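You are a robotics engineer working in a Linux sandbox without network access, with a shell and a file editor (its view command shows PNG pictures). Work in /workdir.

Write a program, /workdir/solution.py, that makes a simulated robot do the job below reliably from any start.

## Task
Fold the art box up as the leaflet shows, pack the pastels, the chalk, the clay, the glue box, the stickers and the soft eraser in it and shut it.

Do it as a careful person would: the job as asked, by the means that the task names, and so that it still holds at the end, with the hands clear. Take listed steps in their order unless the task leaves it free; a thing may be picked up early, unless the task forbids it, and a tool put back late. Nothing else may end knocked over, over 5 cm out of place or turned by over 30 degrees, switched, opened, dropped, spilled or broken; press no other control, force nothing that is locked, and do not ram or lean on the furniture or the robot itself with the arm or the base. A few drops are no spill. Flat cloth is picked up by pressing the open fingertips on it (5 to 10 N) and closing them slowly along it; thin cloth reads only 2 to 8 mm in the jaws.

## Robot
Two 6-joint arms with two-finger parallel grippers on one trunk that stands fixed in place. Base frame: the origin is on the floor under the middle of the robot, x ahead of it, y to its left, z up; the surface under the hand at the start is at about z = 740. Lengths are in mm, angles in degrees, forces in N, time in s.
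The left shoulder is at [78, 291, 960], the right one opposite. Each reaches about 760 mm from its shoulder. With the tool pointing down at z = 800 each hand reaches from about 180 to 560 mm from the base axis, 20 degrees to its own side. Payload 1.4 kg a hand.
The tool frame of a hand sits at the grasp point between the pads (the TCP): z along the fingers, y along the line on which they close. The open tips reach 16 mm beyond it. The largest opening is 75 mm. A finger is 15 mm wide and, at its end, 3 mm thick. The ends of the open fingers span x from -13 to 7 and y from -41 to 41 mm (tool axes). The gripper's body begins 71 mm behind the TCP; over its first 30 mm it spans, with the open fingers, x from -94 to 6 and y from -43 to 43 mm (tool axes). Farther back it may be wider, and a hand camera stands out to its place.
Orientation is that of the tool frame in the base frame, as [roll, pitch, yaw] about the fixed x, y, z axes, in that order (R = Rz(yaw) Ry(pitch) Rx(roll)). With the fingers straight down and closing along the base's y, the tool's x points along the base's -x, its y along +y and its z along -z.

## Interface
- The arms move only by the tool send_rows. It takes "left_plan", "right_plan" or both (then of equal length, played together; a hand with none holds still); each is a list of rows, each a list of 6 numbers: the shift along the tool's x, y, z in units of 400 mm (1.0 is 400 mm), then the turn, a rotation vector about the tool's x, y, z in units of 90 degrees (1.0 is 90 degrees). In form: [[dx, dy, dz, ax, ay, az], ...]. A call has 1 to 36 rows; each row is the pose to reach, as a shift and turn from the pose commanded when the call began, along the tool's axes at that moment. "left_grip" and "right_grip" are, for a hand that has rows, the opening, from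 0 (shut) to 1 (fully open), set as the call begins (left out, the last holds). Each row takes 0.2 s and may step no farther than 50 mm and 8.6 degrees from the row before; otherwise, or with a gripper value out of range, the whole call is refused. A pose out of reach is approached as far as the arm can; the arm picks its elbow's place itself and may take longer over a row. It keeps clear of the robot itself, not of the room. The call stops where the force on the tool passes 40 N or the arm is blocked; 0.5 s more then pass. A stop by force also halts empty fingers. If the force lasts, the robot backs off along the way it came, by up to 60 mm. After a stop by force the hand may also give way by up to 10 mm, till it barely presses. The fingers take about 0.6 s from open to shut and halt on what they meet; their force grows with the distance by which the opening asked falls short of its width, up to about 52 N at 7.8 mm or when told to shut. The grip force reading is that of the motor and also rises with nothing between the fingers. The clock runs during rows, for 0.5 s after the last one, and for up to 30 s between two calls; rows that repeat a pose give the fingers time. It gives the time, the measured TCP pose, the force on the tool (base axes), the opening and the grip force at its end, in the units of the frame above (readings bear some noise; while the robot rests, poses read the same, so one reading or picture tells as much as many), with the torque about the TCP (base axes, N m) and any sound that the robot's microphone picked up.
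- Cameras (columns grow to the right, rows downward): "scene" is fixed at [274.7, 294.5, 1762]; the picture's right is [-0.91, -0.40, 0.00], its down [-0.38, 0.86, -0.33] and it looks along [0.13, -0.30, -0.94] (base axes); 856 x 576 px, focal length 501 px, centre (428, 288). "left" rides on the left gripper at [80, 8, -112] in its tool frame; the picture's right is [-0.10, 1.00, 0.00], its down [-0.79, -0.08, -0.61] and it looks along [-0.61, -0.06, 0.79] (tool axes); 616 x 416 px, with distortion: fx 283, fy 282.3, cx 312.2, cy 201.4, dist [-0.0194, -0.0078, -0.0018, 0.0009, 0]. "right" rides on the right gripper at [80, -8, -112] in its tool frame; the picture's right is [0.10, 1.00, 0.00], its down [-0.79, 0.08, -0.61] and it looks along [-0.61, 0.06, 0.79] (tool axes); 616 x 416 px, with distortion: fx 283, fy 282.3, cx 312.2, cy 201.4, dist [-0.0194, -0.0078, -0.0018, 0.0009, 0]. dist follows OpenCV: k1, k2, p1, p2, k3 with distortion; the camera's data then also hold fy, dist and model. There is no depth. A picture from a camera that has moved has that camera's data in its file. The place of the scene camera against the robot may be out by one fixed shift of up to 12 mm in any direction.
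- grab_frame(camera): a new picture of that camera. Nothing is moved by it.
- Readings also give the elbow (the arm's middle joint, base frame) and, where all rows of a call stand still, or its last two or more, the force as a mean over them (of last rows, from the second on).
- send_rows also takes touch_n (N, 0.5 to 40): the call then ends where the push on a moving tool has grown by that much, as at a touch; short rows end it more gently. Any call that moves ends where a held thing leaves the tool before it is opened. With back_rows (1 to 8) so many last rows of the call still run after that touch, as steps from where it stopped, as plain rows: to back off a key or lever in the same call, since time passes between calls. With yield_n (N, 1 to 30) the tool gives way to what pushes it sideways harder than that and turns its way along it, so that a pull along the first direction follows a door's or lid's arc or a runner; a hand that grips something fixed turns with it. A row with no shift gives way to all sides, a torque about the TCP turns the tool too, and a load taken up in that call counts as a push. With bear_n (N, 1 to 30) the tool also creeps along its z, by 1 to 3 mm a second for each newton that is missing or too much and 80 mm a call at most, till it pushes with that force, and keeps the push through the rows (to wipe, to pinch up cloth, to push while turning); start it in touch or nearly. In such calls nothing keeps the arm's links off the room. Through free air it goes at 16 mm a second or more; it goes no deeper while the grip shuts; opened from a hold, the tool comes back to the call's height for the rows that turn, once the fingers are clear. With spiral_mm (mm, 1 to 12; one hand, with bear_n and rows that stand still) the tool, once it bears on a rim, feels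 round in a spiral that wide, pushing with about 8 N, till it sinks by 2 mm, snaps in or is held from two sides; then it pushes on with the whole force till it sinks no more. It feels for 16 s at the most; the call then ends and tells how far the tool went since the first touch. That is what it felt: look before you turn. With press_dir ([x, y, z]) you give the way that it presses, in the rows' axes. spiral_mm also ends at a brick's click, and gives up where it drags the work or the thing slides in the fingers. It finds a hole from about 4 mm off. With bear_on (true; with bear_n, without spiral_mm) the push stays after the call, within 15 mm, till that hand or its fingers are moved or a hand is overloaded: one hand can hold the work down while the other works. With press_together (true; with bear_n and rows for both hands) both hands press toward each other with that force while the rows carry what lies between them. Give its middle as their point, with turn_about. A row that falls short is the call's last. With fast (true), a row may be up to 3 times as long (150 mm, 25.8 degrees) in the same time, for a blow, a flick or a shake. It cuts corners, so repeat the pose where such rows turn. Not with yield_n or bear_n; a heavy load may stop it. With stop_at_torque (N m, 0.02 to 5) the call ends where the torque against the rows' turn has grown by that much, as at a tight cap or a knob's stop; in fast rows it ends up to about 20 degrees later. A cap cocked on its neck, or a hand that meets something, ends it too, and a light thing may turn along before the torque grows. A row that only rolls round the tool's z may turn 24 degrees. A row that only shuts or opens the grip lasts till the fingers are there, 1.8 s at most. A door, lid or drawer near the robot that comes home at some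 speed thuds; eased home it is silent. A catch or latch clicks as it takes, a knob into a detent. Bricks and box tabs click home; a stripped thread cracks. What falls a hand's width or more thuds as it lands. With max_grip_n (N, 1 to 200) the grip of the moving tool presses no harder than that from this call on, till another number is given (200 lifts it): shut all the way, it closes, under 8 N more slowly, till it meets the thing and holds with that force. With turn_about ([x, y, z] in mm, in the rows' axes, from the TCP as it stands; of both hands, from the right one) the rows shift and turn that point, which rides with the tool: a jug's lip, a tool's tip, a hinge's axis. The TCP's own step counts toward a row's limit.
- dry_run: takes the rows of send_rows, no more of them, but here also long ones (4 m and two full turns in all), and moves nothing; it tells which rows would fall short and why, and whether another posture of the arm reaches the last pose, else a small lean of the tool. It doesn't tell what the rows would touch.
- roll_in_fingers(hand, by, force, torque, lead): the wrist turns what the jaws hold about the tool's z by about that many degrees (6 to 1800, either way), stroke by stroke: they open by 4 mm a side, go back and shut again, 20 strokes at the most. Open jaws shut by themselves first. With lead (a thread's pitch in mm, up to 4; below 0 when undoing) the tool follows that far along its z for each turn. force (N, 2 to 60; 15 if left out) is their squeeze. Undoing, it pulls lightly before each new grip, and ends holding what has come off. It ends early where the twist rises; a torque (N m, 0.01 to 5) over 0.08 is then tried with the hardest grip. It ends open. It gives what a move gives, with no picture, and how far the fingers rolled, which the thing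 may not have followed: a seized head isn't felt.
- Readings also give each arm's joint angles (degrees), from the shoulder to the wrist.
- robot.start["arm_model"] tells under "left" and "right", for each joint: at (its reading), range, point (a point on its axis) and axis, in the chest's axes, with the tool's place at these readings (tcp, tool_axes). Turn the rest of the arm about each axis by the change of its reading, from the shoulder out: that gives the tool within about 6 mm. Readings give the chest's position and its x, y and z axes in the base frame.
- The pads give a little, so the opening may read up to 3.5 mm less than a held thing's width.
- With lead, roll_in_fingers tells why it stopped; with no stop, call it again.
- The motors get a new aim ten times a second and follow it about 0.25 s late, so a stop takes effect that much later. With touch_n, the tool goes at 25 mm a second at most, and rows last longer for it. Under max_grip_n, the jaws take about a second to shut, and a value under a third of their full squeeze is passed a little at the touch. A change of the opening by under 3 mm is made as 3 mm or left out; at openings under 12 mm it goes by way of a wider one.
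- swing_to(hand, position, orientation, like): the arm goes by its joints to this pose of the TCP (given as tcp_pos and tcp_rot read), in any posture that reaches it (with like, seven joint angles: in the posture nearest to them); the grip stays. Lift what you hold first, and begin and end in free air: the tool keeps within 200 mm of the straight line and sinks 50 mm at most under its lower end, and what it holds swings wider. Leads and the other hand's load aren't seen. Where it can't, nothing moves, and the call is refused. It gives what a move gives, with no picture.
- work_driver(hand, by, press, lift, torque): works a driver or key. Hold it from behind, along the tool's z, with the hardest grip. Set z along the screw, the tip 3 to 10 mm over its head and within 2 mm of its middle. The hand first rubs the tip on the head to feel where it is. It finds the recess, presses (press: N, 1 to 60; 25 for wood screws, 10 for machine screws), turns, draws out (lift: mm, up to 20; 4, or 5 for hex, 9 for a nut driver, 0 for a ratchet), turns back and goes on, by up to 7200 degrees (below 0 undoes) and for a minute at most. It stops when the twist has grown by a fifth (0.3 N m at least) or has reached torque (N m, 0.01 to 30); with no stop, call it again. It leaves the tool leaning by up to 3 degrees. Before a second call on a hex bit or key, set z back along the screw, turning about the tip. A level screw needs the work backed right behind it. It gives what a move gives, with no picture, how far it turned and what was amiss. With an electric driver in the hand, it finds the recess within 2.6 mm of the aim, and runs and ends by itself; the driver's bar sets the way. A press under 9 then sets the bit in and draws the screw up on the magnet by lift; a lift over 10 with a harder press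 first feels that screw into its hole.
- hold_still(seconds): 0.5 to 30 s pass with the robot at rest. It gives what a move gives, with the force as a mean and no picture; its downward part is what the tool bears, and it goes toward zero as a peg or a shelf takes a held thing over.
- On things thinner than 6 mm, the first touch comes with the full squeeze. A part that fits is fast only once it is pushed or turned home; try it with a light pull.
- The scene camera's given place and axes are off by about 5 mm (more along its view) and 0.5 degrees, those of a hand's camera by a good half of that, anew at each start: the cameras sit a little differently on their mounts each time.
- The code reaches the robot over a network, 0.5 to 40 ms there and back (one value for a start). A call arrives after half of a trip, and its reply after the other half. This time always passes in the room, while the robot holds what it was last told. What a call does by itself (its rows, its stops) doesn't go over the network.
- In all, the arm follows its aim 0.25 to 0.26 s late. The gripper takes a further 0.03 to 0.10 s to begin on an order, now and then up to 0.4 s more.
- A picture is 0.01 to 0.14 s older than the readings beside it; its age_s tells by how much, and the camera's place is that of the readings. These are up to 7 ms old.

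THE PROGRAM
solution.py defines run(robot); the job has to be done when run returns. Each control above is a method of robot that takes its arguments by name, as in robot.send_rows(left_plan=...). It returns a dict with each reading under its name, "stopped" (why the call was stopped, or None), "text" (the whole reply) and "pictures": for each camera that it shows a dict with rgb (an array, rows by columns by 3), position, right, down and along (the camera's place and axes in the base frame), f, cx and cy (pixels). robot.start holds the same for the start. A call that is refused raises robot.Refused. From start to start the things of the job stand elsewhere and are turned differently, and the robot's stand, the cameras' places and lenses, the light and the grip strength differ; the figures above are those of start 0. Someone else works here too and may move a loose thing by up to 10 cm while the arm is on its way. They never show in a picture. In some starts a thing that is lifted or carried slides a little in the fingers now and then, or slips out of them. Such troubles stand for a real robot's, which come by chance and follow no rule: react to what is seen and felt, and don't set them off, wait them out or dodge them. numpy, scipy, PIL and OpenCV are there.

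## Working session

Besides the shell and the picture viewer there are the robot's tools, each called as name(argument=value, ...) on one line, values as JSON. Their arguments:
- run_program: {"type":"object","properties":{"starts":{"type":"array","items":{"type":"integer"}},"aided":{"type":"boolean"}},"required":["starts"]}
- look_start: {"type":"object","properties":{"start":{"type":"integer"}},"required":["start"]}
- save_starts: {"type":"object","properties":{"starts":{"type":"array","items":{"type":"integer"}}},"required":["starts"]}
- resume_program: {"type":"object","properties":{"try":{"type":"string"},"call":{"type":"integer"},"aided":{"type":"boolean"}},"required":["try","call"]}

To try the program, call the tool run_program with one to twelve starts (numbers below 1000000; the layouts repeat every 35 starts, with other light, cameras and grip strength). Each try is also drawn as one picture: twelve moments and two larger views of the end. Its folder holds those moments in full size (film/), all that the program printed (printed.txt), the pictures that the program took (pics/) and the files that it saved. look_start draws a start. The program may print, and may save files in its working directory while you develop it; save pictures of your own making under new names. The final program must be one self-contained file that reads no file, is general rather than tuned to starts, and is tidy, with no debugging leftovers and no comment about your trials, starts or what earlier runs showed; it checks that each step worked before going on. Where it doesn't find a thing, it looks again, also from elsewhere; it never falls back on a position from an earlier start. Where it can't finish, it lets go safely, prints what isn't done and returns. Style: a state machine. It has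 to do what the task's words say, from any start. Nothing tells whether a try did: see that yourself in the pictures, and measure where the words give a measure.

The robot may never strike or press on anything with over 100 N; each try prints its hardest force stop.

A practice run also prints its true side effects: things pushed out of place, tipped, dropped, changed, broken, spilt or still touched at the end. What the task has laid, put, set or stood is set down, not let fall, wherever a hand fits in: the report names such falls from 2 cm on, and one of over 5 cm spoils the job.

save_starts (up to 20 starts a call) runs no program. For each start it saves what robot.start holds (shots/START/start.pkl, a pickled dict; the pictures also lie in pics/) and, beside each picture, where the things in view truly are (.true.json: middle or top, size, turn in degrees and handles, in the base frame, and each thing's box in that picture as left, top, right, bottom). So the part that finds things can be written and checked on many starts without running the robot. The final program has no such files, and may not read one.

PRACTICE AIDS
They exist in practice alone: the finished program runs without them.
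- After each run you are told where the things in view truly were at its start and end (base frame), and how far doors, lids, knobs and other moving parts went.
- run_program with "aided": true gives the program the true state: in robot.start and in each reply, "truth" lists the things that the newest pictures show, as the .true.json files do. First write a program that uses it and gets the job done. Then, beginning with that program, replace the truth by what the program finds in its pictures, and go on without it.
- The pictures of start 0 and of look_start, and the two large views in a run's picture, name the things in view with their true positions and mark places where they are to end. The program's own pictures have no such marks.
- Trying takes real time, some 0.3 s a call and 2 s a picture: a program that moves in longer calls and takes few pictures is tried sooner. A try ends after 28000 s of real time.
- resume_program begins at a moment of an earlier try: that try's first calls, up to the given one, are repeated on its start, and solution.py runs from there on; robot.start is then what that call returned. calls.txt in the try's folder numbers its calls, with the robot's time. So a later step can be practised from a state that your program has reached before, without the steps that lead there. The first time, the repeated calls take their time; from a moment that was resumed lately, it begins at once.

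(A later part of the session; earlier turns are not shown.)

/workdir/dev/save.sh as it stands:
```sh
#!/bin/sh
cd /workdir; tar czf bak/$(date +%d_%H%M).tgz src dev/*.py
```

```bash
cd /workdir; sh dev/save.sh; ls; wc -l src/*.py; ls dev; cat solution.py | head -30
```

```text
bak
dev
pics
runs
shots
solution.py
src
start0
   116 src/a_math.py
   123 src/b_arm.py
    92 src/c_box.py
   116 src/d_view.py
   216 src/e_track.py
   198 src/e_where.py
   230 src/f_body.py
   305 src/h_moves.py
   136 src/i_survey.py
   317 src/j_work.py
   270 src/k_job.py
  2119 total
__pycache__
all.py
base.py
c1.py
coll.py
core.py
e1.py
e2.py
e3.py
e4.py
e5.py
e6.py
e7.py
fake.py
geo.py
harness.py
harness2.py
job.py
l.sh
lib.py
log.txt
mk.py
mk2.py
mock.py
mot.py
ov.py
p1.py
q1.py
q2.py
q3.py
q4.py
q5.py
rec.py
save.sh
shots.py
show.py
t1.py
t10.py
t11.py
t12.py
t13.py
t14.py
t15.py
t16.py
t2.py
t3.py
t4.py
t5.py
t6.py
t7.py
t8.py
t9.py
top.py
top2.py
usex.sh
v1.py
v10.py
v11.py
v12.py
v13.py
v14.py
v2.py
v3.py
v4.py
v5.py
v6.py
v7.py
v8.py
v9.py
x.py
import sys; sys.path.insert(0,'/workdir/dev')
from x import run
```

```bash
cd /workdir; cat src/a_math.py src/b_arm.py src/c_box.py
```

```text
"""Folds the art box from its flat blank, packs six things in it and shuts it.

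Lengths are in mm, angles in degrees and forces in N. A pose is a 4 x 4 matrix.
"""
import contextlib
import copy
import functools
import itertools
import math
from collections import Counter, namedtuple

import cv2
import numpy as np
from scipy import ndimage, optimize
from scipy.spatial.transform import Rotation

# ---------------------------------------------------------------- geometry

DOWN = np.array([0.0, 0.0, -1.0])


def sin(angle):
    return np.sin(np.radians(angle))


def cos(angle):
    return np.cos(np.radians(angle))


def unit(v):
    v = np.asarray(v, float)
    return v / np.linalg.norm(v, axis=-1, keepdims=True)


def rotv(v):
    """The rotation matrix of a rotation vector in radians."""
    return cv2.Rodrigues(np.asarray(v, float))[0]


def logr(R):
    return Rotation.from_matrix(R).as_rotvec()


def Rx(angle):
    return rotv([math.radians(angle), 0, 0])


def Ry(angle):
    return rotv([0, math.radians(angle), 0])


def Rz(angle):
    return rotv([0, 0, math.radians(angle)])


def pose(p=(0, 0, 0), R=np.eye(3)):
    T = np.eye(4)
    T[:3, :3], T[:3, 3] = R, p
    return T


def inv(T):
    return pose(-T[:3, :3].T @ T[:3, 3], T[:3, :3].T)


def app(T, points):
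    return np.asarray(points, float) @ T[:3, :3].T + T[:3, 3]


def up(T, height):
    return pose([0, 0, height]) @ T


def about(point, R):
    """The motion that turns by R about a point."""
    return pose(point, R) @ pose(-np.asarray(point, float))


def aim(z, x):
    """The orientation with this z axis and its x axis as near as can be to x."""
    z = unit(z)
    x = unit(np.asarray(x, float) - z * np.dot(x, z))
    return np.c_[x, np.cross(z, x), z]


def blend(A, B, part):
    return pose(A[:3, 3] + part * (B[:3, 3] - A[:3, 3]), A[:3, :3] @ rotv(part * logr(A[:3, :3].T @ B[:3, :3])))


def gap(A, B):
    """The distance and the angle between two poses."""
    trace = np.trace(A[:3, :3].T @ B[:3, :3])
    return np.array([np.linalg.norm(A[:3, 3] - B[:3, 3]), math.degrees(math.acos(np.clip((trace - 1) / 2, -1, 1)))])


def yaw_of(T):
    return math.degrees(math.atan2(T[1, 0], T[0, 0]))


def wrap(angle, period=360):
    return (angle + period / 2) % period - period / 2


def outside(outline, points):
    """How far each point lies outside a convex outline; below 0 inside it."""
    sides = np.roll(outline, -1, 0) - outline
    rel = points[..., None, :2] - outline
    turns = sides[:, 0] * rel[..., 1] - sides[:, 1] * rel[..., 0]
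    inside = (turns >= 0).all(-1) | (turns <= 0).all(-1)
    along = np.clip((rel * sides).sum(-1) / (sides * sides).sum(1), 0, 1)
    nearest = np.linalg.norm(rel - along[..., None] * sides, axis=-1).min(-1)
    return np.where(inside, -nearest, nearest)


def rectangle(length, width):
    return np.array([(-1, -1), (1, -1), (1, 1), (-1, 1)]) * [length / 2, width / 2]


# ---------------------------------------------------------------- the arms

JOINTS = [0, 1, 3, 4, 5, 6]  # where the six joints stand among the seven readings
LIMITS = np.array([[-148, 173], [-88, 118], [2, 175], [-88, 88], [2, 178], [-118, 118.0]])
STIFFNESS = np.array([80, 80, 80, 10, 10, 10.0])  # N m per radian
FLEX = np.array([0.06, 0.06, 0.06, 0.6, 0.6, 0.6])  # degrees per N m that the readings do not show
HOME, LEAN = np.array([10, 25, 90, 65, 90, 10.0]), -0.7
SHOULDER, UPPER_ARM, FOREARM, WRIST_LINK, FOREARM_BEND = 20.0, 264.0, 252.2, 74.1, 13.76
WRIST = np.array([-44.1, 0, -166.2])  # the wrist's centre in the tool frame
TIP = np.array([0, 0, 14.0])  # the fingertips in the tool frame
TRUNK = np.array([[-110, -455, 825.0], [155, 455, 890.0]])  # the slab that carries both arms
FINGER_BALLS = 28


def tip_at(point, R, offset=TIP):
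    """The tool pose that puts a point of the tool at a point in the room."""
    return pose(np.asarray(point, float) - R @ np.asarray(offset, float), R)


def sag(q):
    """By how much the arm's weight bends each joint beyond its reading."""
    _, q2, q3, q4, q5, _ = np.moveaxis(q, -1, 0)
    wrist = sin(q2 + q3 + q4) * (1.02 + 0.45 * sin(q5))
    elbow = wrist + 4.94 * sin(q2 + q3 - FOREARM_BEND)
    torques = 0 * q2, elbow + 8.41 * sin(q2), elbow, wrist, -0.45 * cos(q2 + q3 + q4) * cos(q5), 0 * q2
    return np.stack(torques, -1) * FLEX


class Kinematics:
    """One arm in closed form. Every method also takes stacks of postures or poses.

    Without errors it is the arm as its readings have it. The errors are six offsets of the joints, how far the tool
    then lies from its reading in the posture HOME, and how the whole arm leans about x and y.
    """

    def __init__(self, side, errors=None):
        self.side, self.sign, self.errors = side, 1 if side == 'right' else -1, errors
        self.base, self.stand = np.array([60, -300.0 * self.sign, 960]), np.eye(4)
        if errors is not None:
            read, bent = Kinematics(side).forward(HOME)[:3, 3], self.forward(HOME)[:3, 3]
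            self.stand = pose(read + errors[6:9], Rx(errors[9]) @ Ry(errors[10] + LEAN)) @ pose(-bent)

    def bend(self, q):
        """What the joints' true angles have over their readings."""
        return 0 if self.errors is None else self.errors[:6] + sag(q) - sag(HOME)

    def chain(self, q):
        """The tool's pose, a point on each joint's axis and the axes."""
        q1, q2, q3, q4, q5, q6 = np.moveaxis((q + self.bend(q))[..., None], -2, 0)
        upward = np.zeros_like(q1) + [0, 0, 1.0]
        out = cos(q1) * [1, 0, 0] + self.sign * sin(q1) * [0, 1, 0]
        across = np.cross(upward, out)

        def way(pitch):
            return out * sin(pitch) + upward * cos(pitch)

        shoulder = self.base + SHOULDER * out
        elbow = shoulder + UPPER_ARM * way(q2)
        forearm = elbow + FOREARM * way(q2 + q3 - FOREARM_BEND)
        link, swivel = way(q2 + q3 + q4), way(q2 + q3 + q4 + 90)
        wrist = forearm + WRIST_LINK * link
        z = link * sin(q5) + self.sign * across * cos(q5)
        x = swivel * cos(q6) + self.sign * np.cross(z, swivel) * sin(q6)
        T = np.zeros(z.shape[:-1] + (4, 4))
        T[..., :3, :3] = np.stack([x, np.cross(z, x), z], -1)
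        T[..., :3, 3] = wrist - T[..., :3, :3] @ WRIST
        T[..., 3, 3] = 1
        points = np.stack([self.base + 0 * out, shoulder, elbow, forearm, wrist, wrist], -2)
        axes = np.stack([self.sign * upward, across, across, across, self.sign * swivel, self.sign * z], -2)
        return self.stand @ T, app(self.stand, points), axes @ self.stand[:3, :3].T

    def forward(self, q):
        return self.chain(q)[0]

    def inverse(self, T):
        """The joint angles for a tool pose and their least distance from a limit; below 0 it is out of reach."""
        T = inv(self.stand) @ T
        wx, wy, wz = np.moveaxis(T[..., :3, :3] @ WRIST + T[..., :3, 3] - self.base, -1, 0)
        bearing = np.arctan2(wy, wx)
        c, s = np.cos(bearing), np.sin(bearing)
        (x0, x1, x2), (z0, z1, z2) = [(c * T[..., 0, k] + s * T[..., 1, k], c * T[..., 1, k] - s * T[..., 0, k],
                                       T[..., 2, k]) for k in (0, 2)]
        pitch = np.arctan2(z0, z2) % (2 * np.pi)
        cp, sp = np.cos(pitch), np.sin(pitch)
        reach, height = np.hypot(wx, wy) - SHOULDER - WRIST_LINK * sp, wz - WRIST_LINK * cp
        span = np.hypot(reach, height)
        bend = np.arccos(np.clip((span ** 2 - UPPER_ARM ** 2 - FOREARM ** 2) / (2 * UPPER_ARM * FOREARM), -1, 1))
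        q2 = np.arctan2(reach, height) - np.arctan2(FOREARM * np.sin(bend), UPPER_ARM + FOREARM * np.cos(bend))
        q3 = bend + math.radians(FOREARM_BEND)
        q5 = np.arccos(np.clip(self.sign * z1, -1, 1))
        q6 = np.arctan2(self.sign * (x1 * (z2 * cp + z0 * sp) - z1 * (x0 * sp + x2 * cp)), x0 * cp - x2 * sp)
        q = np.degrees(np.stack([self.sign * bearing, q2, q3, pitch - q2 - q3, q5, q6], -1))
        q = q - self.bend(q)
        slack = np.minimum(q - LIMITS[:, 0], LIMITS[:, 1] - q).min(-1)
        return q, np.minimum(slack, (UPPER_ARM + FOREARM - 4 - span) / 2)

    def hand(self, opening):
        """Balls (x, y, z, radius) that fill the hand, in the tool frame; the fingers come first."""
        layers = ((10, (-5, 3), 3), (0, (-13, 1), 4.5), (-15, (-24, -12, 0), 6.5),
                  (-32, (-36, -19, -3), 10), (-50, (-50, -29, -8), 14), (-61, (-80,), 11))
        balls = [(x, side * (opening / 2 + r), z, r) for side in (-1, 1) for z, xs, r in layers for x in xs]
        balls += [(x, y, -84, 20) for x in (-76, -44, -12) for y in (-26, 0, 26)]
        balls += [(-44, 0, z, 36) for z in (-125, -160, -185)]
        balls += [(x, -self.sign * y, z, r) for x, y, z, r in ((80, 8, -112, 19), (45, 5, -118, 9), (15, 2, -124, 9))]
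        return np.array(balls, float)

    def balls(self, q, opening):
        """The centres of the balls that fill the hand and the arm, and their radii; the last one is the shoulder."""
        T, points, axes = self.chain(q)
        hand = self.hand(0)
        spread = np.multiply.outer(opening, (np.arange(len(hand)) < FINGER_BALLS)[:, None] * np.sign(hand[:, :3]) * [0, 0.5, 0])
        _, _, elbow, forearm, wrist, _ = np.moveaxis(points, -2, 0)
        shoulder, back = points[..., 1, :], -self.sign * axes[..., 4, :]
        over = unit(np.cross(forearm - elbow, axes[..., 2, :]))
        links = [(forearm + (elbow - forearm) * part + over * rise, r) for part, rise, r in
                 ((0, 0, 42), (0.2, 12, 36), (0.4, 24, 36), (0.6, 36, 38), (0.8, 48, 42), (1, 20, 55))]
        links += [(wrist + back * 55, 38), (forearm + back * 45, 34)]
        links += [(elbow + (shoulder - elbow) * part, 46) for part in (0.3, 0.55, 0.8)] + [(points[..., 0, :], 62)]
        centres = (hand[:, :3] + spread) @ np.swapaxes(T[..., :3, :3], -1, -2) + T[..., None, :3, 3]
        centres = np.concatenate([centres, np.stack([p for p, _ in links], -2)], -2)
        return centres, np.r_[hand[:, 3], [r for _, r in links]]


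# ---------------------------------------------------------------- the box

TABLE, CARD = 740.0, 2.8
Panel = namedtuple('Panel', 'parent hinge heading outline')


def strip(length, width, end_width=None):
    end_width = end_width or width
    return np.array([(0, -width / 2), (length, -end_width / 2), (length, end_width / 2), (0, width / 2)])


def flipped(outline):
    return outline[::-1] * [1, -1]


EAR = np.array([(0, -23.2), (59.9, -23.2), (59.9, 14.5), (39.9, 24.5), (0, 24.5)])
WING = np.array([(0, -75.5), (12.9, -71.8), (27.9, -56.4), (44.6, -26.8), (44.6, 57.8), (0, 75.3)])

# The box's frame lies in the middle of its floor, x across the box and y toward the lid. A panel's frame lies in
# the middle of its crease, u away from the crease, v along it and n toward the inside. Hinge and heading place the
# crease on the parent. The near side is the one toward the robot.
PANELS = {
    'floor': Panel(None, (0, 0), 0, rectangle(203, 173.2)),
    'far': Panel('floor', (101.5, 0), 0, strip(52.8, 166.4)),
    'near': Panel('floor', (-101.5, 0), 180, strip(52.8, 166.4)),
    'far_front_ear': Panel('far', (26.4, -83.2), -90, EAR),
    'far_back_ear': Panel('far', (26.4, 83.2), 90, flipped(EAR)),
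    'near_front_ear': Panel('near', (26.4, 83.2), 90, flipped(EAR)),
    'near_back_ear': Panel('near', (26.4, -83.2), -90, EAR),
    'front': Panel('floor', (0, -86.6), -90, strip(53.1, 203)),
    'top': Panel('front', (53.1, 0), 0, strip(6.8, 198)),
    'inner': Panel('top', (6.8, 0), 0, strip(50.1, 197.2, 191.4)),
    'back': Panel('floor', (0, 86.6), 90, strip(53.1, 203)),
    'lid': Panel('back', (53.1, 0), 0, strip(163.1, 194.2)),
    'flap': Panel('lid', (163.1, 0), 0, strip(45, 184.4, 160.6)),
    'far_wing': Panel('lid', (81.5, -97.1), -90, WING),
    'near_wing': Panel('lid', (81.5, 97.1), 90, flipped(WING)),
}


class Box:
    """Where the box's floor is and how far each crease is folded."""

    def __init__(self, floor, angles=()):
        self.floor = floor
        self.angles = {**dict.fromkeys(list(PANELS)[1:], 0.0), **dict(angles)}
        self.frames = {'floor': floor}

    def but(self, floor=None, **angles):
        return Box(self.floor if floor is None else floor, {**self.angles, **angles})

    def __getitem__(self, name):
        """The pose of a panel."""
        if name not in self.frames:
            panel = PANELS[name]
            self.frames[name] = self[panel.parent] @ pose([*panel.hinge, 0], Rz(panel.heading) @ Ry(-self.angles[name]))
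        return self.frames[name]

    def corners(self, name):
        outline = PANELS[name].outline
        return app(self[name], np.c_[outline, np.zeros(len(outline))])

    def room(self, centres, radii, skip=(), touching=()):
        """The distance of each ball from the nearest panel, up to 40 mm; the panels in touching leave the fingers out."""
        room = np.full(centres.shape[:-1], 40.0)
        radii = np.broadcast_to(radii, room.shape)
        for name, panel in PANELS.items():
            if name not in skip:
                local = app(inv(self[name]), centres)
                low, high = panel.outline.min(0), panel.outline.max(0)
                near = np.linalg.norm(local - np.clip(local, [*low, 0], [*high, 0]), axis=-1) - radii < 40
                near[..., :FINGER_BALLS] &= name not in touching
                local = local[near]
                distance = np.hypot(np.maximum(outside(panel.outline, local), 0), local[:, 2])
                room[near] = np.minimum(room[near], distance - radii[near] - CARD / 2)
        return room


def on_table(x, y, yaw):
    """The pose of the box's floor lying on the table."""
    return pose([x, y, TABLE + CARD / 2], Rz(yaw))


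def pinch(u, v, slant, camera):
    """A grip in a panel's frame: the fingertips at (u, v), the hand leaning from u toward v by slant.

    The hand's camera is on the side of v with camera = 1 and on the other with -1.
    """
    c, s = cos(slant), sin(slant)
    return tip_at([u, v, 0], aim([-c, -s, 0], [-s * camera, c * camera, 0]))
```

```bash
cd /workdir; cat src/d_view.py src/e_track.py
```

```text
# ---------------------------------------------------------------- pictures

# A hue is (log red / green, log blue / green). All but the wood's own are taken relative to the table's wood.
WOOD_HUE, CARD_HUE = np.array([0.21, -0.34]), np.array([-0.2, 0.29])


def twist(v):
    """The motion of a small shift and a turn in degrees."""
    return pose(v[:3], rotv(np.radians(v[3:])))


def untwist(T):
    return np.r_[T[:3, 3], np.degrees(logr(T[:3, :3]))]


def sample(image, pixels):
    """An image's values at a grid of places between its pixels."""
    return cv2.remap(image, pixels.astype(np.float32), None, cv2.INTER_LINEAR, borderMode=cv2.BORDER_CONSTANT)


def reflected(picture):
    """A picture and its camera's data as they would be in the mirrored room."""
    flip, rgb = np.array([1, -1, 1]), picture['rgb'][:, ::-1]
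    return {**picture, 'rgb': rgb, 'cx': rgb.shape[1] - 1 - picture['cx'], 'position': picture['position'] * flip,
            'along': picture['along'] * flip, 'right': -picture['right'] * flip,
            'dist': picture.get('dist', np.zeros(5)) * [1, 1, 1, -1, 1]}


class Camera:
    """A camera, what its given place is off by, and the hue that wood has in its pictures."""

    def __init__(self, name, arm=None):
        self.name, self.arm, self.mount, self.wood = name, arm, np.zeros(6), None
        self.seat = self.latest = None  # its pose in the tool frame, and its latest view
        self.wobble = np.repeat([1.5, 0.35] if arm else [0.7, 0.05], 3)  # how far off a single picture may be


class View:
    """A picture, the pose that it was taken from, and which of its pixels are not hidden by the robot."""

    def __init__(self, camera, picture, balls):
        self.camera, self.q = camera, camera.arm and camera.arm.q
        self.given = pose(picture['position'], aim(picture['along'], picture['right']))
        self.focal = np.array([picture['f'], picture.get('fy', picture['f'])])
        self.centre, self.distortion = np.array([picture['cx'], picture['cy']]), picture.get('dist', np.zeros(5))
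        self.pose = self.expected()
        if camera.arm:
            camera.seat = inv(camera.arm.kin.forward(self.q)) @ self.pose
        camera.latest = self
        rgb = np.ascontiguousarray(picture['rgb'], np.float32)
        self.blue = cv2.GaussianBlur(rgb[..., 2], (0, 0), 0.7)
        red, self.light, blue = cv2.split(np.log(cv2.GaussianBlur(rgb, (0, 0), 1) + 4))
        self.hue = cv2.merge([red - self.light, blue - self.light])
        self.free = self.clear_of(*balls)
        if camera.wood is None:
            camera.wood, hues = WOOD_HUE, self.hue[::3, ::3][self.free[::3, ::3] > 0]
            for radius in (0.15, 0.12, 0.1, 0.08, 0.06):
                near = hues[np.linalg.norm(hues - camera.wood, axis=1) < radius]
                camera.wood = np.median(near, 0) if len(near) else camera.wood
        self.hue -= camera.wood
        self.card, self.wood = self.like(CARD_HUE, 0.3), self.like((0, 0), 0.15)
        self.light -= np.median(np.r_[self.light[::4, ::4][self.wood[::4, ::4] > 0.9], 4.8])
        self.lit_card = self.card * np.clip(self.light / 0.15 + 1, 0, 1)

    def expected(self, mount=None, kin=None):
        """The camera's pose by the calibration."""
        arm, T = self.camera.arm, self.given @ twist(self.camera.mount if mount is None else mount)
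        return T if arm is None else (kin or arm.kin).forward(self.q) @ inv(arm.plain.forward(self.q)) @ T

    def like(self, hue, reach):
        """For each pixel 1 if it has this hue, falling to 0 at reach from it."""
        return np.clip(1.5 - 1.5 * cv2.magnitude(*cv2.split(self.hue - np.float32(hue))) / reach, 0, 1)

    def project(self, points):
        """The pixels of points; far outside the picture for what is behind the camera."""
        x, y, z = np.moveaxis(app(inv(self.pose), points), -1, 0)
        x, y = np.where(z > 20, x / np.maximum(z, 20), 9), y / np.maximum(z, 20)
        k1, k2, p1, p2, k3 = self.distortion
        r = np.minimum(x * x + y * y, 3)
        gain = 1 + r * (k1 + r * (k2 + r * k3))
        bent = x * gain + 2 * p1 * x * y + p2 * (r + 2 * x * x), y * gain + p1 * (r + 2 * y * y) + 2 * p2 * x * y
        return np.stack(bent, -1) * self.focal + self.centre

    def clear_of(self, centres, radii):
        """1 for the pixels that show neither these balls, nor the dark parts next to them, nor the trunk."""
        hidden = np.zeros(self.blue.shape, np.uint8)
        hulls = self.project(centres[:, None] + np.where(radii > 30, 1.3 * radii, radii)[:, None, None] * SPHERE)
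        for hull in hulls[app(inv(self.pose), centres)[:, 2] - radii > 20]:
            cv2.fillConvexPoly(hidden, cv2.convexHull(hull.astype(np.int32)), 1)
        if self.camera.arm:
            dark = self.light < np.median(self.light[hidden > 0]) + 0.45
            hidden |= cv2.morphologyEx(cv2.dilate(hidden, np.ones((61, 61))) & dark, cv2.MORPH_OPEN, np.ones((5, 5)))
        slab = self.project(np.array(list(itertools.product(*TRUNK.T))))
        if np.abs(slab).max() < 2000:
            cv2.fillConvexPoly(hidden, cv2.convexHull(slab.astype(np.int32)), 1)
        hidden = cv2.morphologyEx(hidden, cv2.MORPH_CLOSE, np.ones((13, 13)))
        return cv2.erode(1 - hidden, np.ones((7, 7)), borderValue=0).astype(np.float32)

    def steps_across(self, pixels, normals, radius, outline=False):
        """How strong an edge of card there is at each whole pixel within radius along each normal.

        With outline, only edges count that have something else than card beyond them.
        """
        line = pixels[:, None] + np.arange(-radius - 4, radius + 5)[:, None] * normals[:, None]
        along = normals[:, None, ::-1] * [1.5, -1.5]
        blue = (sample(self.blue, line - along) + sample(self.blue, line) + sample(self.blue, line + along)) / 3
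        card, free = sample(self.card, line), sample(self.free, line)
        drop = (blue[:, 2:-4] - blue[:, 4:-2]) / (np.maximum(blue[:, :-6], blue[:, 6:]) + 10)
        if outline:
            drop = np.maximum(drop, 0) * np.clip(1.3 - card[:, 6:], 0, 1)
        return np.maximum(drop, -0.7 * drop) * card[:, :-6] * free[:, :-6] * free[:, 6:]


SPHERE = unit([p for p in itertools.product((-1, 0, 1), repeat=3) if any(p)])


# ---------------------------------------------------------------- fitting the box to pictures

NAMES = list(PANELS)


def lineage(name):
    """A panel and those that it hangs on."""
    return [name] + (lineage(PANELS[name].parent) if PANELS[name].parent else [])


def rim_points():
    """Points round each panel: its number, their place and outward way, and the panel whose crease they lie on."""
    flat, rows = Box(np.eye(4)), []
    for number, (name, panel) in enumerate(PANELS.items()):
        for a, b in zip(panel.outline, np.roll(panel.outline, -1, 0)):
            length = np.linalg.norm(b - a)
            count, outward = int(length / 5.5), unit(b - a)[::-1] * [1, -1]
            for part in (np.arange(count) + 0.5) / max(count, 1):
                place = a + (b - a) * (2 + part * (length - 4)) / length
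                beyond, crease = app(flat[name], [*place + 0.5 * outward, 0]), 0
                for other, neighbour in PANELS.items():
                    joined = neighbour.parent == name or panel.parent == other
                    if joined and outside(neighbour.outline, app(inv(flat[other]), beyond)) < 0:
                        crease = max(number, NAMES.index(other))
                if name != 'inner' or outward[0] < 0.9 or not 36 < abs(place[1]) < 78:  # the tabs are left out
                    rows.append((number, *place, 0, *outward, 0, crease))
    rows = np.array(rows)
    return rows[:, 0].astype(int), rows[:, 1:4], rows[:, 4:7], rows[:, 7].astype(int)


def half_planes(outline):
    outward = unit(np.roll(outline, -1, 0) - outline)[:, ::-1] * [1, -1]
    return np.resize(np.c_[outward, (outward * outline).sum(1)], (6, 3))


RIM_PANEL, RIM_PLACE, RIM_OUTWARD, RIM_CREASE = rim_points()
HALF_PLANES = np.array([half_planes(panel.outline) for panel in PANELS.values()])
CARRIES = {name: np.array([name in lineage(other) for other in NAMES]) for name in NAMES}
Edges = namedtuple('Edges', 'panel points pixels normals')


def rim_of(box, beyond=0):
    """The rim points of all panels, moved outward by beyond."""
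    frames = np.array([box[name] for name in NAMES])[RIM_PANEL]
    return np.einsum('nij,nj->ni', frames[:, :3, :3], RIM_PLACE + beyond * RIM_OUTWARD) + frames[:, :3, 3]


def visible_edges(box, view, panels=CARRIES['floor']):
    """The points on the rims of these panels that the picture should show as edges."""
    frames, eye = np.array([box[name] for name in NAMES]), view.pose[:3, 3]
    folded = np.array([True] + [abs(box.angles[name]) > 25 for name in NAMES[1:]])
    eyes = np.einsum('kij,ki->kj', frames[:, :3, :3], eye - frames[:, :3, 3])
    chosen = folded[RIM_CREASE] & panels[RIM_PANEL]
    panel = RIM_PANEL[chosen]
    R, face = frames[panel, :3, :3], np.sign(eyes[panel, 2:]) * [0, 0, CARD / 2]
    points = np.einsum('nij,nj->ni', R, RIM_PLACE[chosen] + face) + frames[panel, :3, 3]
    outward = np.einsum('nij,nj->ni', R, RIM_OUTWARD[chosen])
    pixels = view.project(points)
    along = view.project(points + np.cross(outward, R[:, :, 2])) - pixels
    normals = unit(along[:, ::-1] * [1, -1] + 1e-9)
    normals *= np.sign((normals * (view.project(points + outward) - pixels)).sum(1, keepdims=True))
    seen = sample(view.free, np.r_[pixels, [[-9, -9]]][None])[0, :-1] > 0.5
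    seen &= np.abs(eyes[panel, 2]) > 0.08 * np.linalg.norm(points - eye, axis=1)
    panel, points, pixels, normals = panel[seen], points[seen], pixels[seen], normals[seen]
    local = (points - frames[:, None, :3, 3]) @ frames[:, :3, :3]
    behind = local[..., 2] * np.sign(eyes[:, 2:]) < -0.5
    part = np.where(behind, local[..., 2], 0) / np.where(behind, local[..., 2] - eyes[:, 2:], 1)
    crossing = local[..., :2] + part[..., None] * (eyes[:, None, :2] - local[..., :2])
    covered = (crossing @ np.swapaxes(HALF_PLANES[..., :2], 1, 2) - HALF_PLANES[:, None, :, 2]).max(-1) < 1.5
    seen = ~(behind & covered).any(0)
    return Edges(panel[seen], points[seen], pixels[seen], normals[seen])


def support(box, views, panels=CARRIES['floor'], radius=2):
    """How many points of these panels' rims lie on edges in the pictures, and how many should."""
    found = count = 0
    for view in views:
        edges = visible_edges(box, view, panels)
        if len(edges.panel):
            strength = view.steps_across(edges.pixels, edges.normals, radius).max(1)
            found, count = found + (strength ** 2 / (strength ** 2 + 0.06 ** 2)).sum(), count + len(strength)
    return found, count


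def match(view, edges, radius, outline=False):
    """How far along its normal each point is from the likeliest edge, and how sure that edge is."""
    strength = view.steps_across(edges.pixels, edges.normals, radius, outline)
    before, here, after = strength[:, :-2], strength[:, 1:-1], strength[:, 2:]
    sure = here ** 2 / (here ** 2 + 0.08 ** 2) * (here >= before) * (here > after)
    best = np.argmax(sure * np.exp(-0.7 * (np.arange(-radius, radius + 1) / radius) ** 2), 1)
    before, here, after, sure = (a[np.arange(len(best)), best] for a in (before, here, after, sure))
    return best - radius + 0.5 * (before - after) / np.minimum(before - 2 * here + after, -1e-6) * (sure > 0), sure


def rates(view, edges, T):
    """How fast each point moves along its normal as it is shifted along and turned about the axes of T."""
    shifts = np.stack([((view.project(edges.points + 0.1 * axis) - edges.pixels) * edges.normals).sum(1) / 0.1
                       for axis in T[:3, :3].T], 1)
    return np.c_[shifts, np.radians(np.cross(app(inv(T), edges.points), shifts))]


Fit = namedtuple('Fit', 'box spread information')


def refine(box, views, spread, radii, wobble=None, panels=CARRIES['floor'], outline=False):
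    """Moves the box, its creases and the views till the edges agree.

    spread gives how far off the floor (six values) and each crease may be, and the fit tells what is left of that.
    """
    creases = [name for name in spread if name != 'floor']
    first = 6 + len(creases)
    sigmas = np.r_[spread.get('floor', np.full(6, 1e-3)), [spread[name] for name in creases],
                   np.ravel([view.camera.wobble if wobble is None else wobble for view in views])]
    prior, moved, information = np.diag(1 / sigmas ** 2), np.zeros(len(sigmas)), 0
    for radius in radii:
        slopes, errors, weights = [np.zeros((0, len(sigmas)))], [[]], [[]]
        for k, view in enumerate(views):
            edges = visible_edges(box, view, panels)
            if len(edges.panel):
                slope = np.zeros((len(edges.panel), len(sigmas)))
                slope[:, :6] = rates(view, edges, box.floor)
                for j, name in enumerate(creases):
                    slope[:, 6 + j] = -rates(view, edges, box[name])[:, 4] * CARRIES[name][edges.panel]
                slope[:, first + 6 * k:first + 6 * k + 6] = -rates(view, edges, view.pose)
                error, sure = match(view, edges, radius, outline)
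                slopes, errors, weights = slopes + [slope], errors + [error], weights + [sure]
        slope, error, weight = np.vstack(slopes), np.concatenate(errors), np.concatenate(weights)
        step = np.zeros(len(sigmas))
        for scale in np.geomspace(radius, max(radius / 5, 0.7), 6):
            trust = weight / (1 + ((error - slope @ step) / scale) ** 2) ** 1.5 / (2 + scale ** 2)
            information = slope.T @ (slope * trust[:, None])
            step = np.linalg.solve(information + prior, slope.T @ (trust * error) - prior @ moved)
        moved += step
        box = box.but(box.floor @ twist(step[:6]), **{name: box.angles[name] + step[6 + j] for j, name in enumerate(creases)})
        for view, shift in zip(views, step[first:].reshape(-1, 6)):
            view.pose = view.pose @ twist(shift)
    left = np.sqrt(np.diag(np.linalg.inv(information + prior)))
    return Fit(box, {'floor': left[:6], **dict(zip(creases, left[6:]))}, information)


def seek(box, views, crease, low, high):
    """The box with a crease at the angle between low and high that the pictures bear out best."""
    def score(angle):
        found, count = support(box.but(**{crease: angle}), views, CARRIES[crease], radius=4)
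        return found - 0.55 * count - 0.1 * abs(angle - box.angles[crease])

    return box.but(**{crease: max(np.arange(low, high + 1, 2 if crease in ('back', 'lid') else 4.0), key=score)})


ON_TABLE, IN_HAND = np.array([5, 5, 0.3, 0.2, 0.2, 2]), np.array([4, 4, 3, 3, 1.5, 2])


def track(box, views, ranges, doubt):
    """Fits the box to new pictures. The creases in ranges may be anywhere in them, and the floor is off by doubt."""
    known = ~np.any([CARRIES[name] for name in ranges] + [np.zeros(len(NAMES), bool)], 0)
    box = refine(box, views, {'floor': doubt}, (14, 10, 7, 5, 3), panels=known).box
    for name in ranges:
        box = seek(box, views, name, *ranges[name])
    spread = {name: 6 if name in ranges else 1.5 for name in NAMES[1:] if name in ranges or box.angles[name]}
    return refine(box, views, {'floor': doubt / 2, **spread}, (6, 4, 3, 2))


def swivel(box, view, most):
    """The turn of a view's camera that best puts card within the flat blank's outline and wood beyond it, and its score."""
    inner, outer = rim_of(box, -10), rim_of(box, 10)
    rim = np.flatnonzero(box.room(outer, 0) > 4)[::2]
    angles = np.array(list(itertools.product(np.linspace(-most, most, 13), repeat=3)))
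    turns = Rotation.from_rotvec(angles, degrees=True).as_matrix()
    evidence = cv2.GaussianBlur((view.lit_card - view.wood) * view.free, (0, 0), 2)
    inner, outer = (sample(evidence, view.project(app(view.pose, app(inv(view.pose), points[rim]) @ turns)))
                    for points in (inner, outer))
    scores = (np.minimum(inner, -outer) + np.minimum(inner, 0)).sum(1) - 3 * ((angles / most) ** 2).sum(1)
    return pose(R=turns[scores.argmax()]), scores.max()


HAND_MOUNT_DOUBT, SCENE_MOUNT_DOUBT = np.repeat([2, 0.3], 3), np.repeat([8, 0.5], 3)
ARM_DOUBT = np.array([0.7, 0.6, 0.6, 3.5, 2.5, 3, 2, 3.5, 2, 0.3, 0.4])


def calibrate(box, views, doubt):
    """Fits the arms' errors, the cameras' mounts and the flat blank's place to pictures of the blank.

    doubt is how many degrees off the views may be.
    """
    sightings = []
    for view in views:
        view.pose = view.expected()
        view.pose = view.pose @ swivel(box, view, doubt)[0]
        fit = refine(box, [view], {}, (20, 14, 9, 6, 4, 2, 2), np.repeat([20, 3], 3), outline=True)
        found, count = support(box, [view], radius=1)
        if found > max(25, 0.65 * count):
            spread = np.linalg.inv(fit.information[6:, 6:] + 1e-4 * np.eye(6)) + np.diag(view.camera.wobble ** 2) / 2
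            sightings.append((view, inv(box.floor) @ view.pose, np.linalg.cholesky(np.linalg.inv(spread)).T))
    cameras = list(dict.fromkeys(view.camera for view in views))
    sigmas = np.ravel([np.r_[HAND_MOUNT_DOUBT if camera.arm else SCENE_MOUNT_DOUBT, ARM_DOUBT] for camera in cameras])

    def unpack(x):
        return {camera: (row[:6], camera.arm and Kinematics(camera.arm.side, row[6:]))
                for camera, row in zip(cameras, x[3:].reshape(len(cameras), -1))}

    def misses(x):
        floor, values = on_table(*x[:3]), unpack(x)
        rows = [root @ untwist(inv(floor @ seen) @ view.expected(*values[view.camera])) for view, seen, root in sightings]
        return np.concatenate([row / (1 + row @ row / 30) ** 0.35 for row in rows] + [x[3:] / sigmas, (x[:3] - start[:3]) / 50])

    start = np.r_[box.floor[:2, 3], yaw_of(box.floor),
                  np.ravel([np.r_[camera.mount, camera.arm.kin.errors if camera.arm else 0 * ARM_DOUBT] for camera in cameras])]
    x = optimize.least_squares(misses, start, max_nfev=12).x
    for camera, (camera.mount, kin) in unpack(x).items():
        if camera.arm:
            camera.arm.kin = kin
    for view in views:
        view.pose = view.expected()
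    return box.but(on_table(*x[:3])), [view for view, _, _ in sightings]
```

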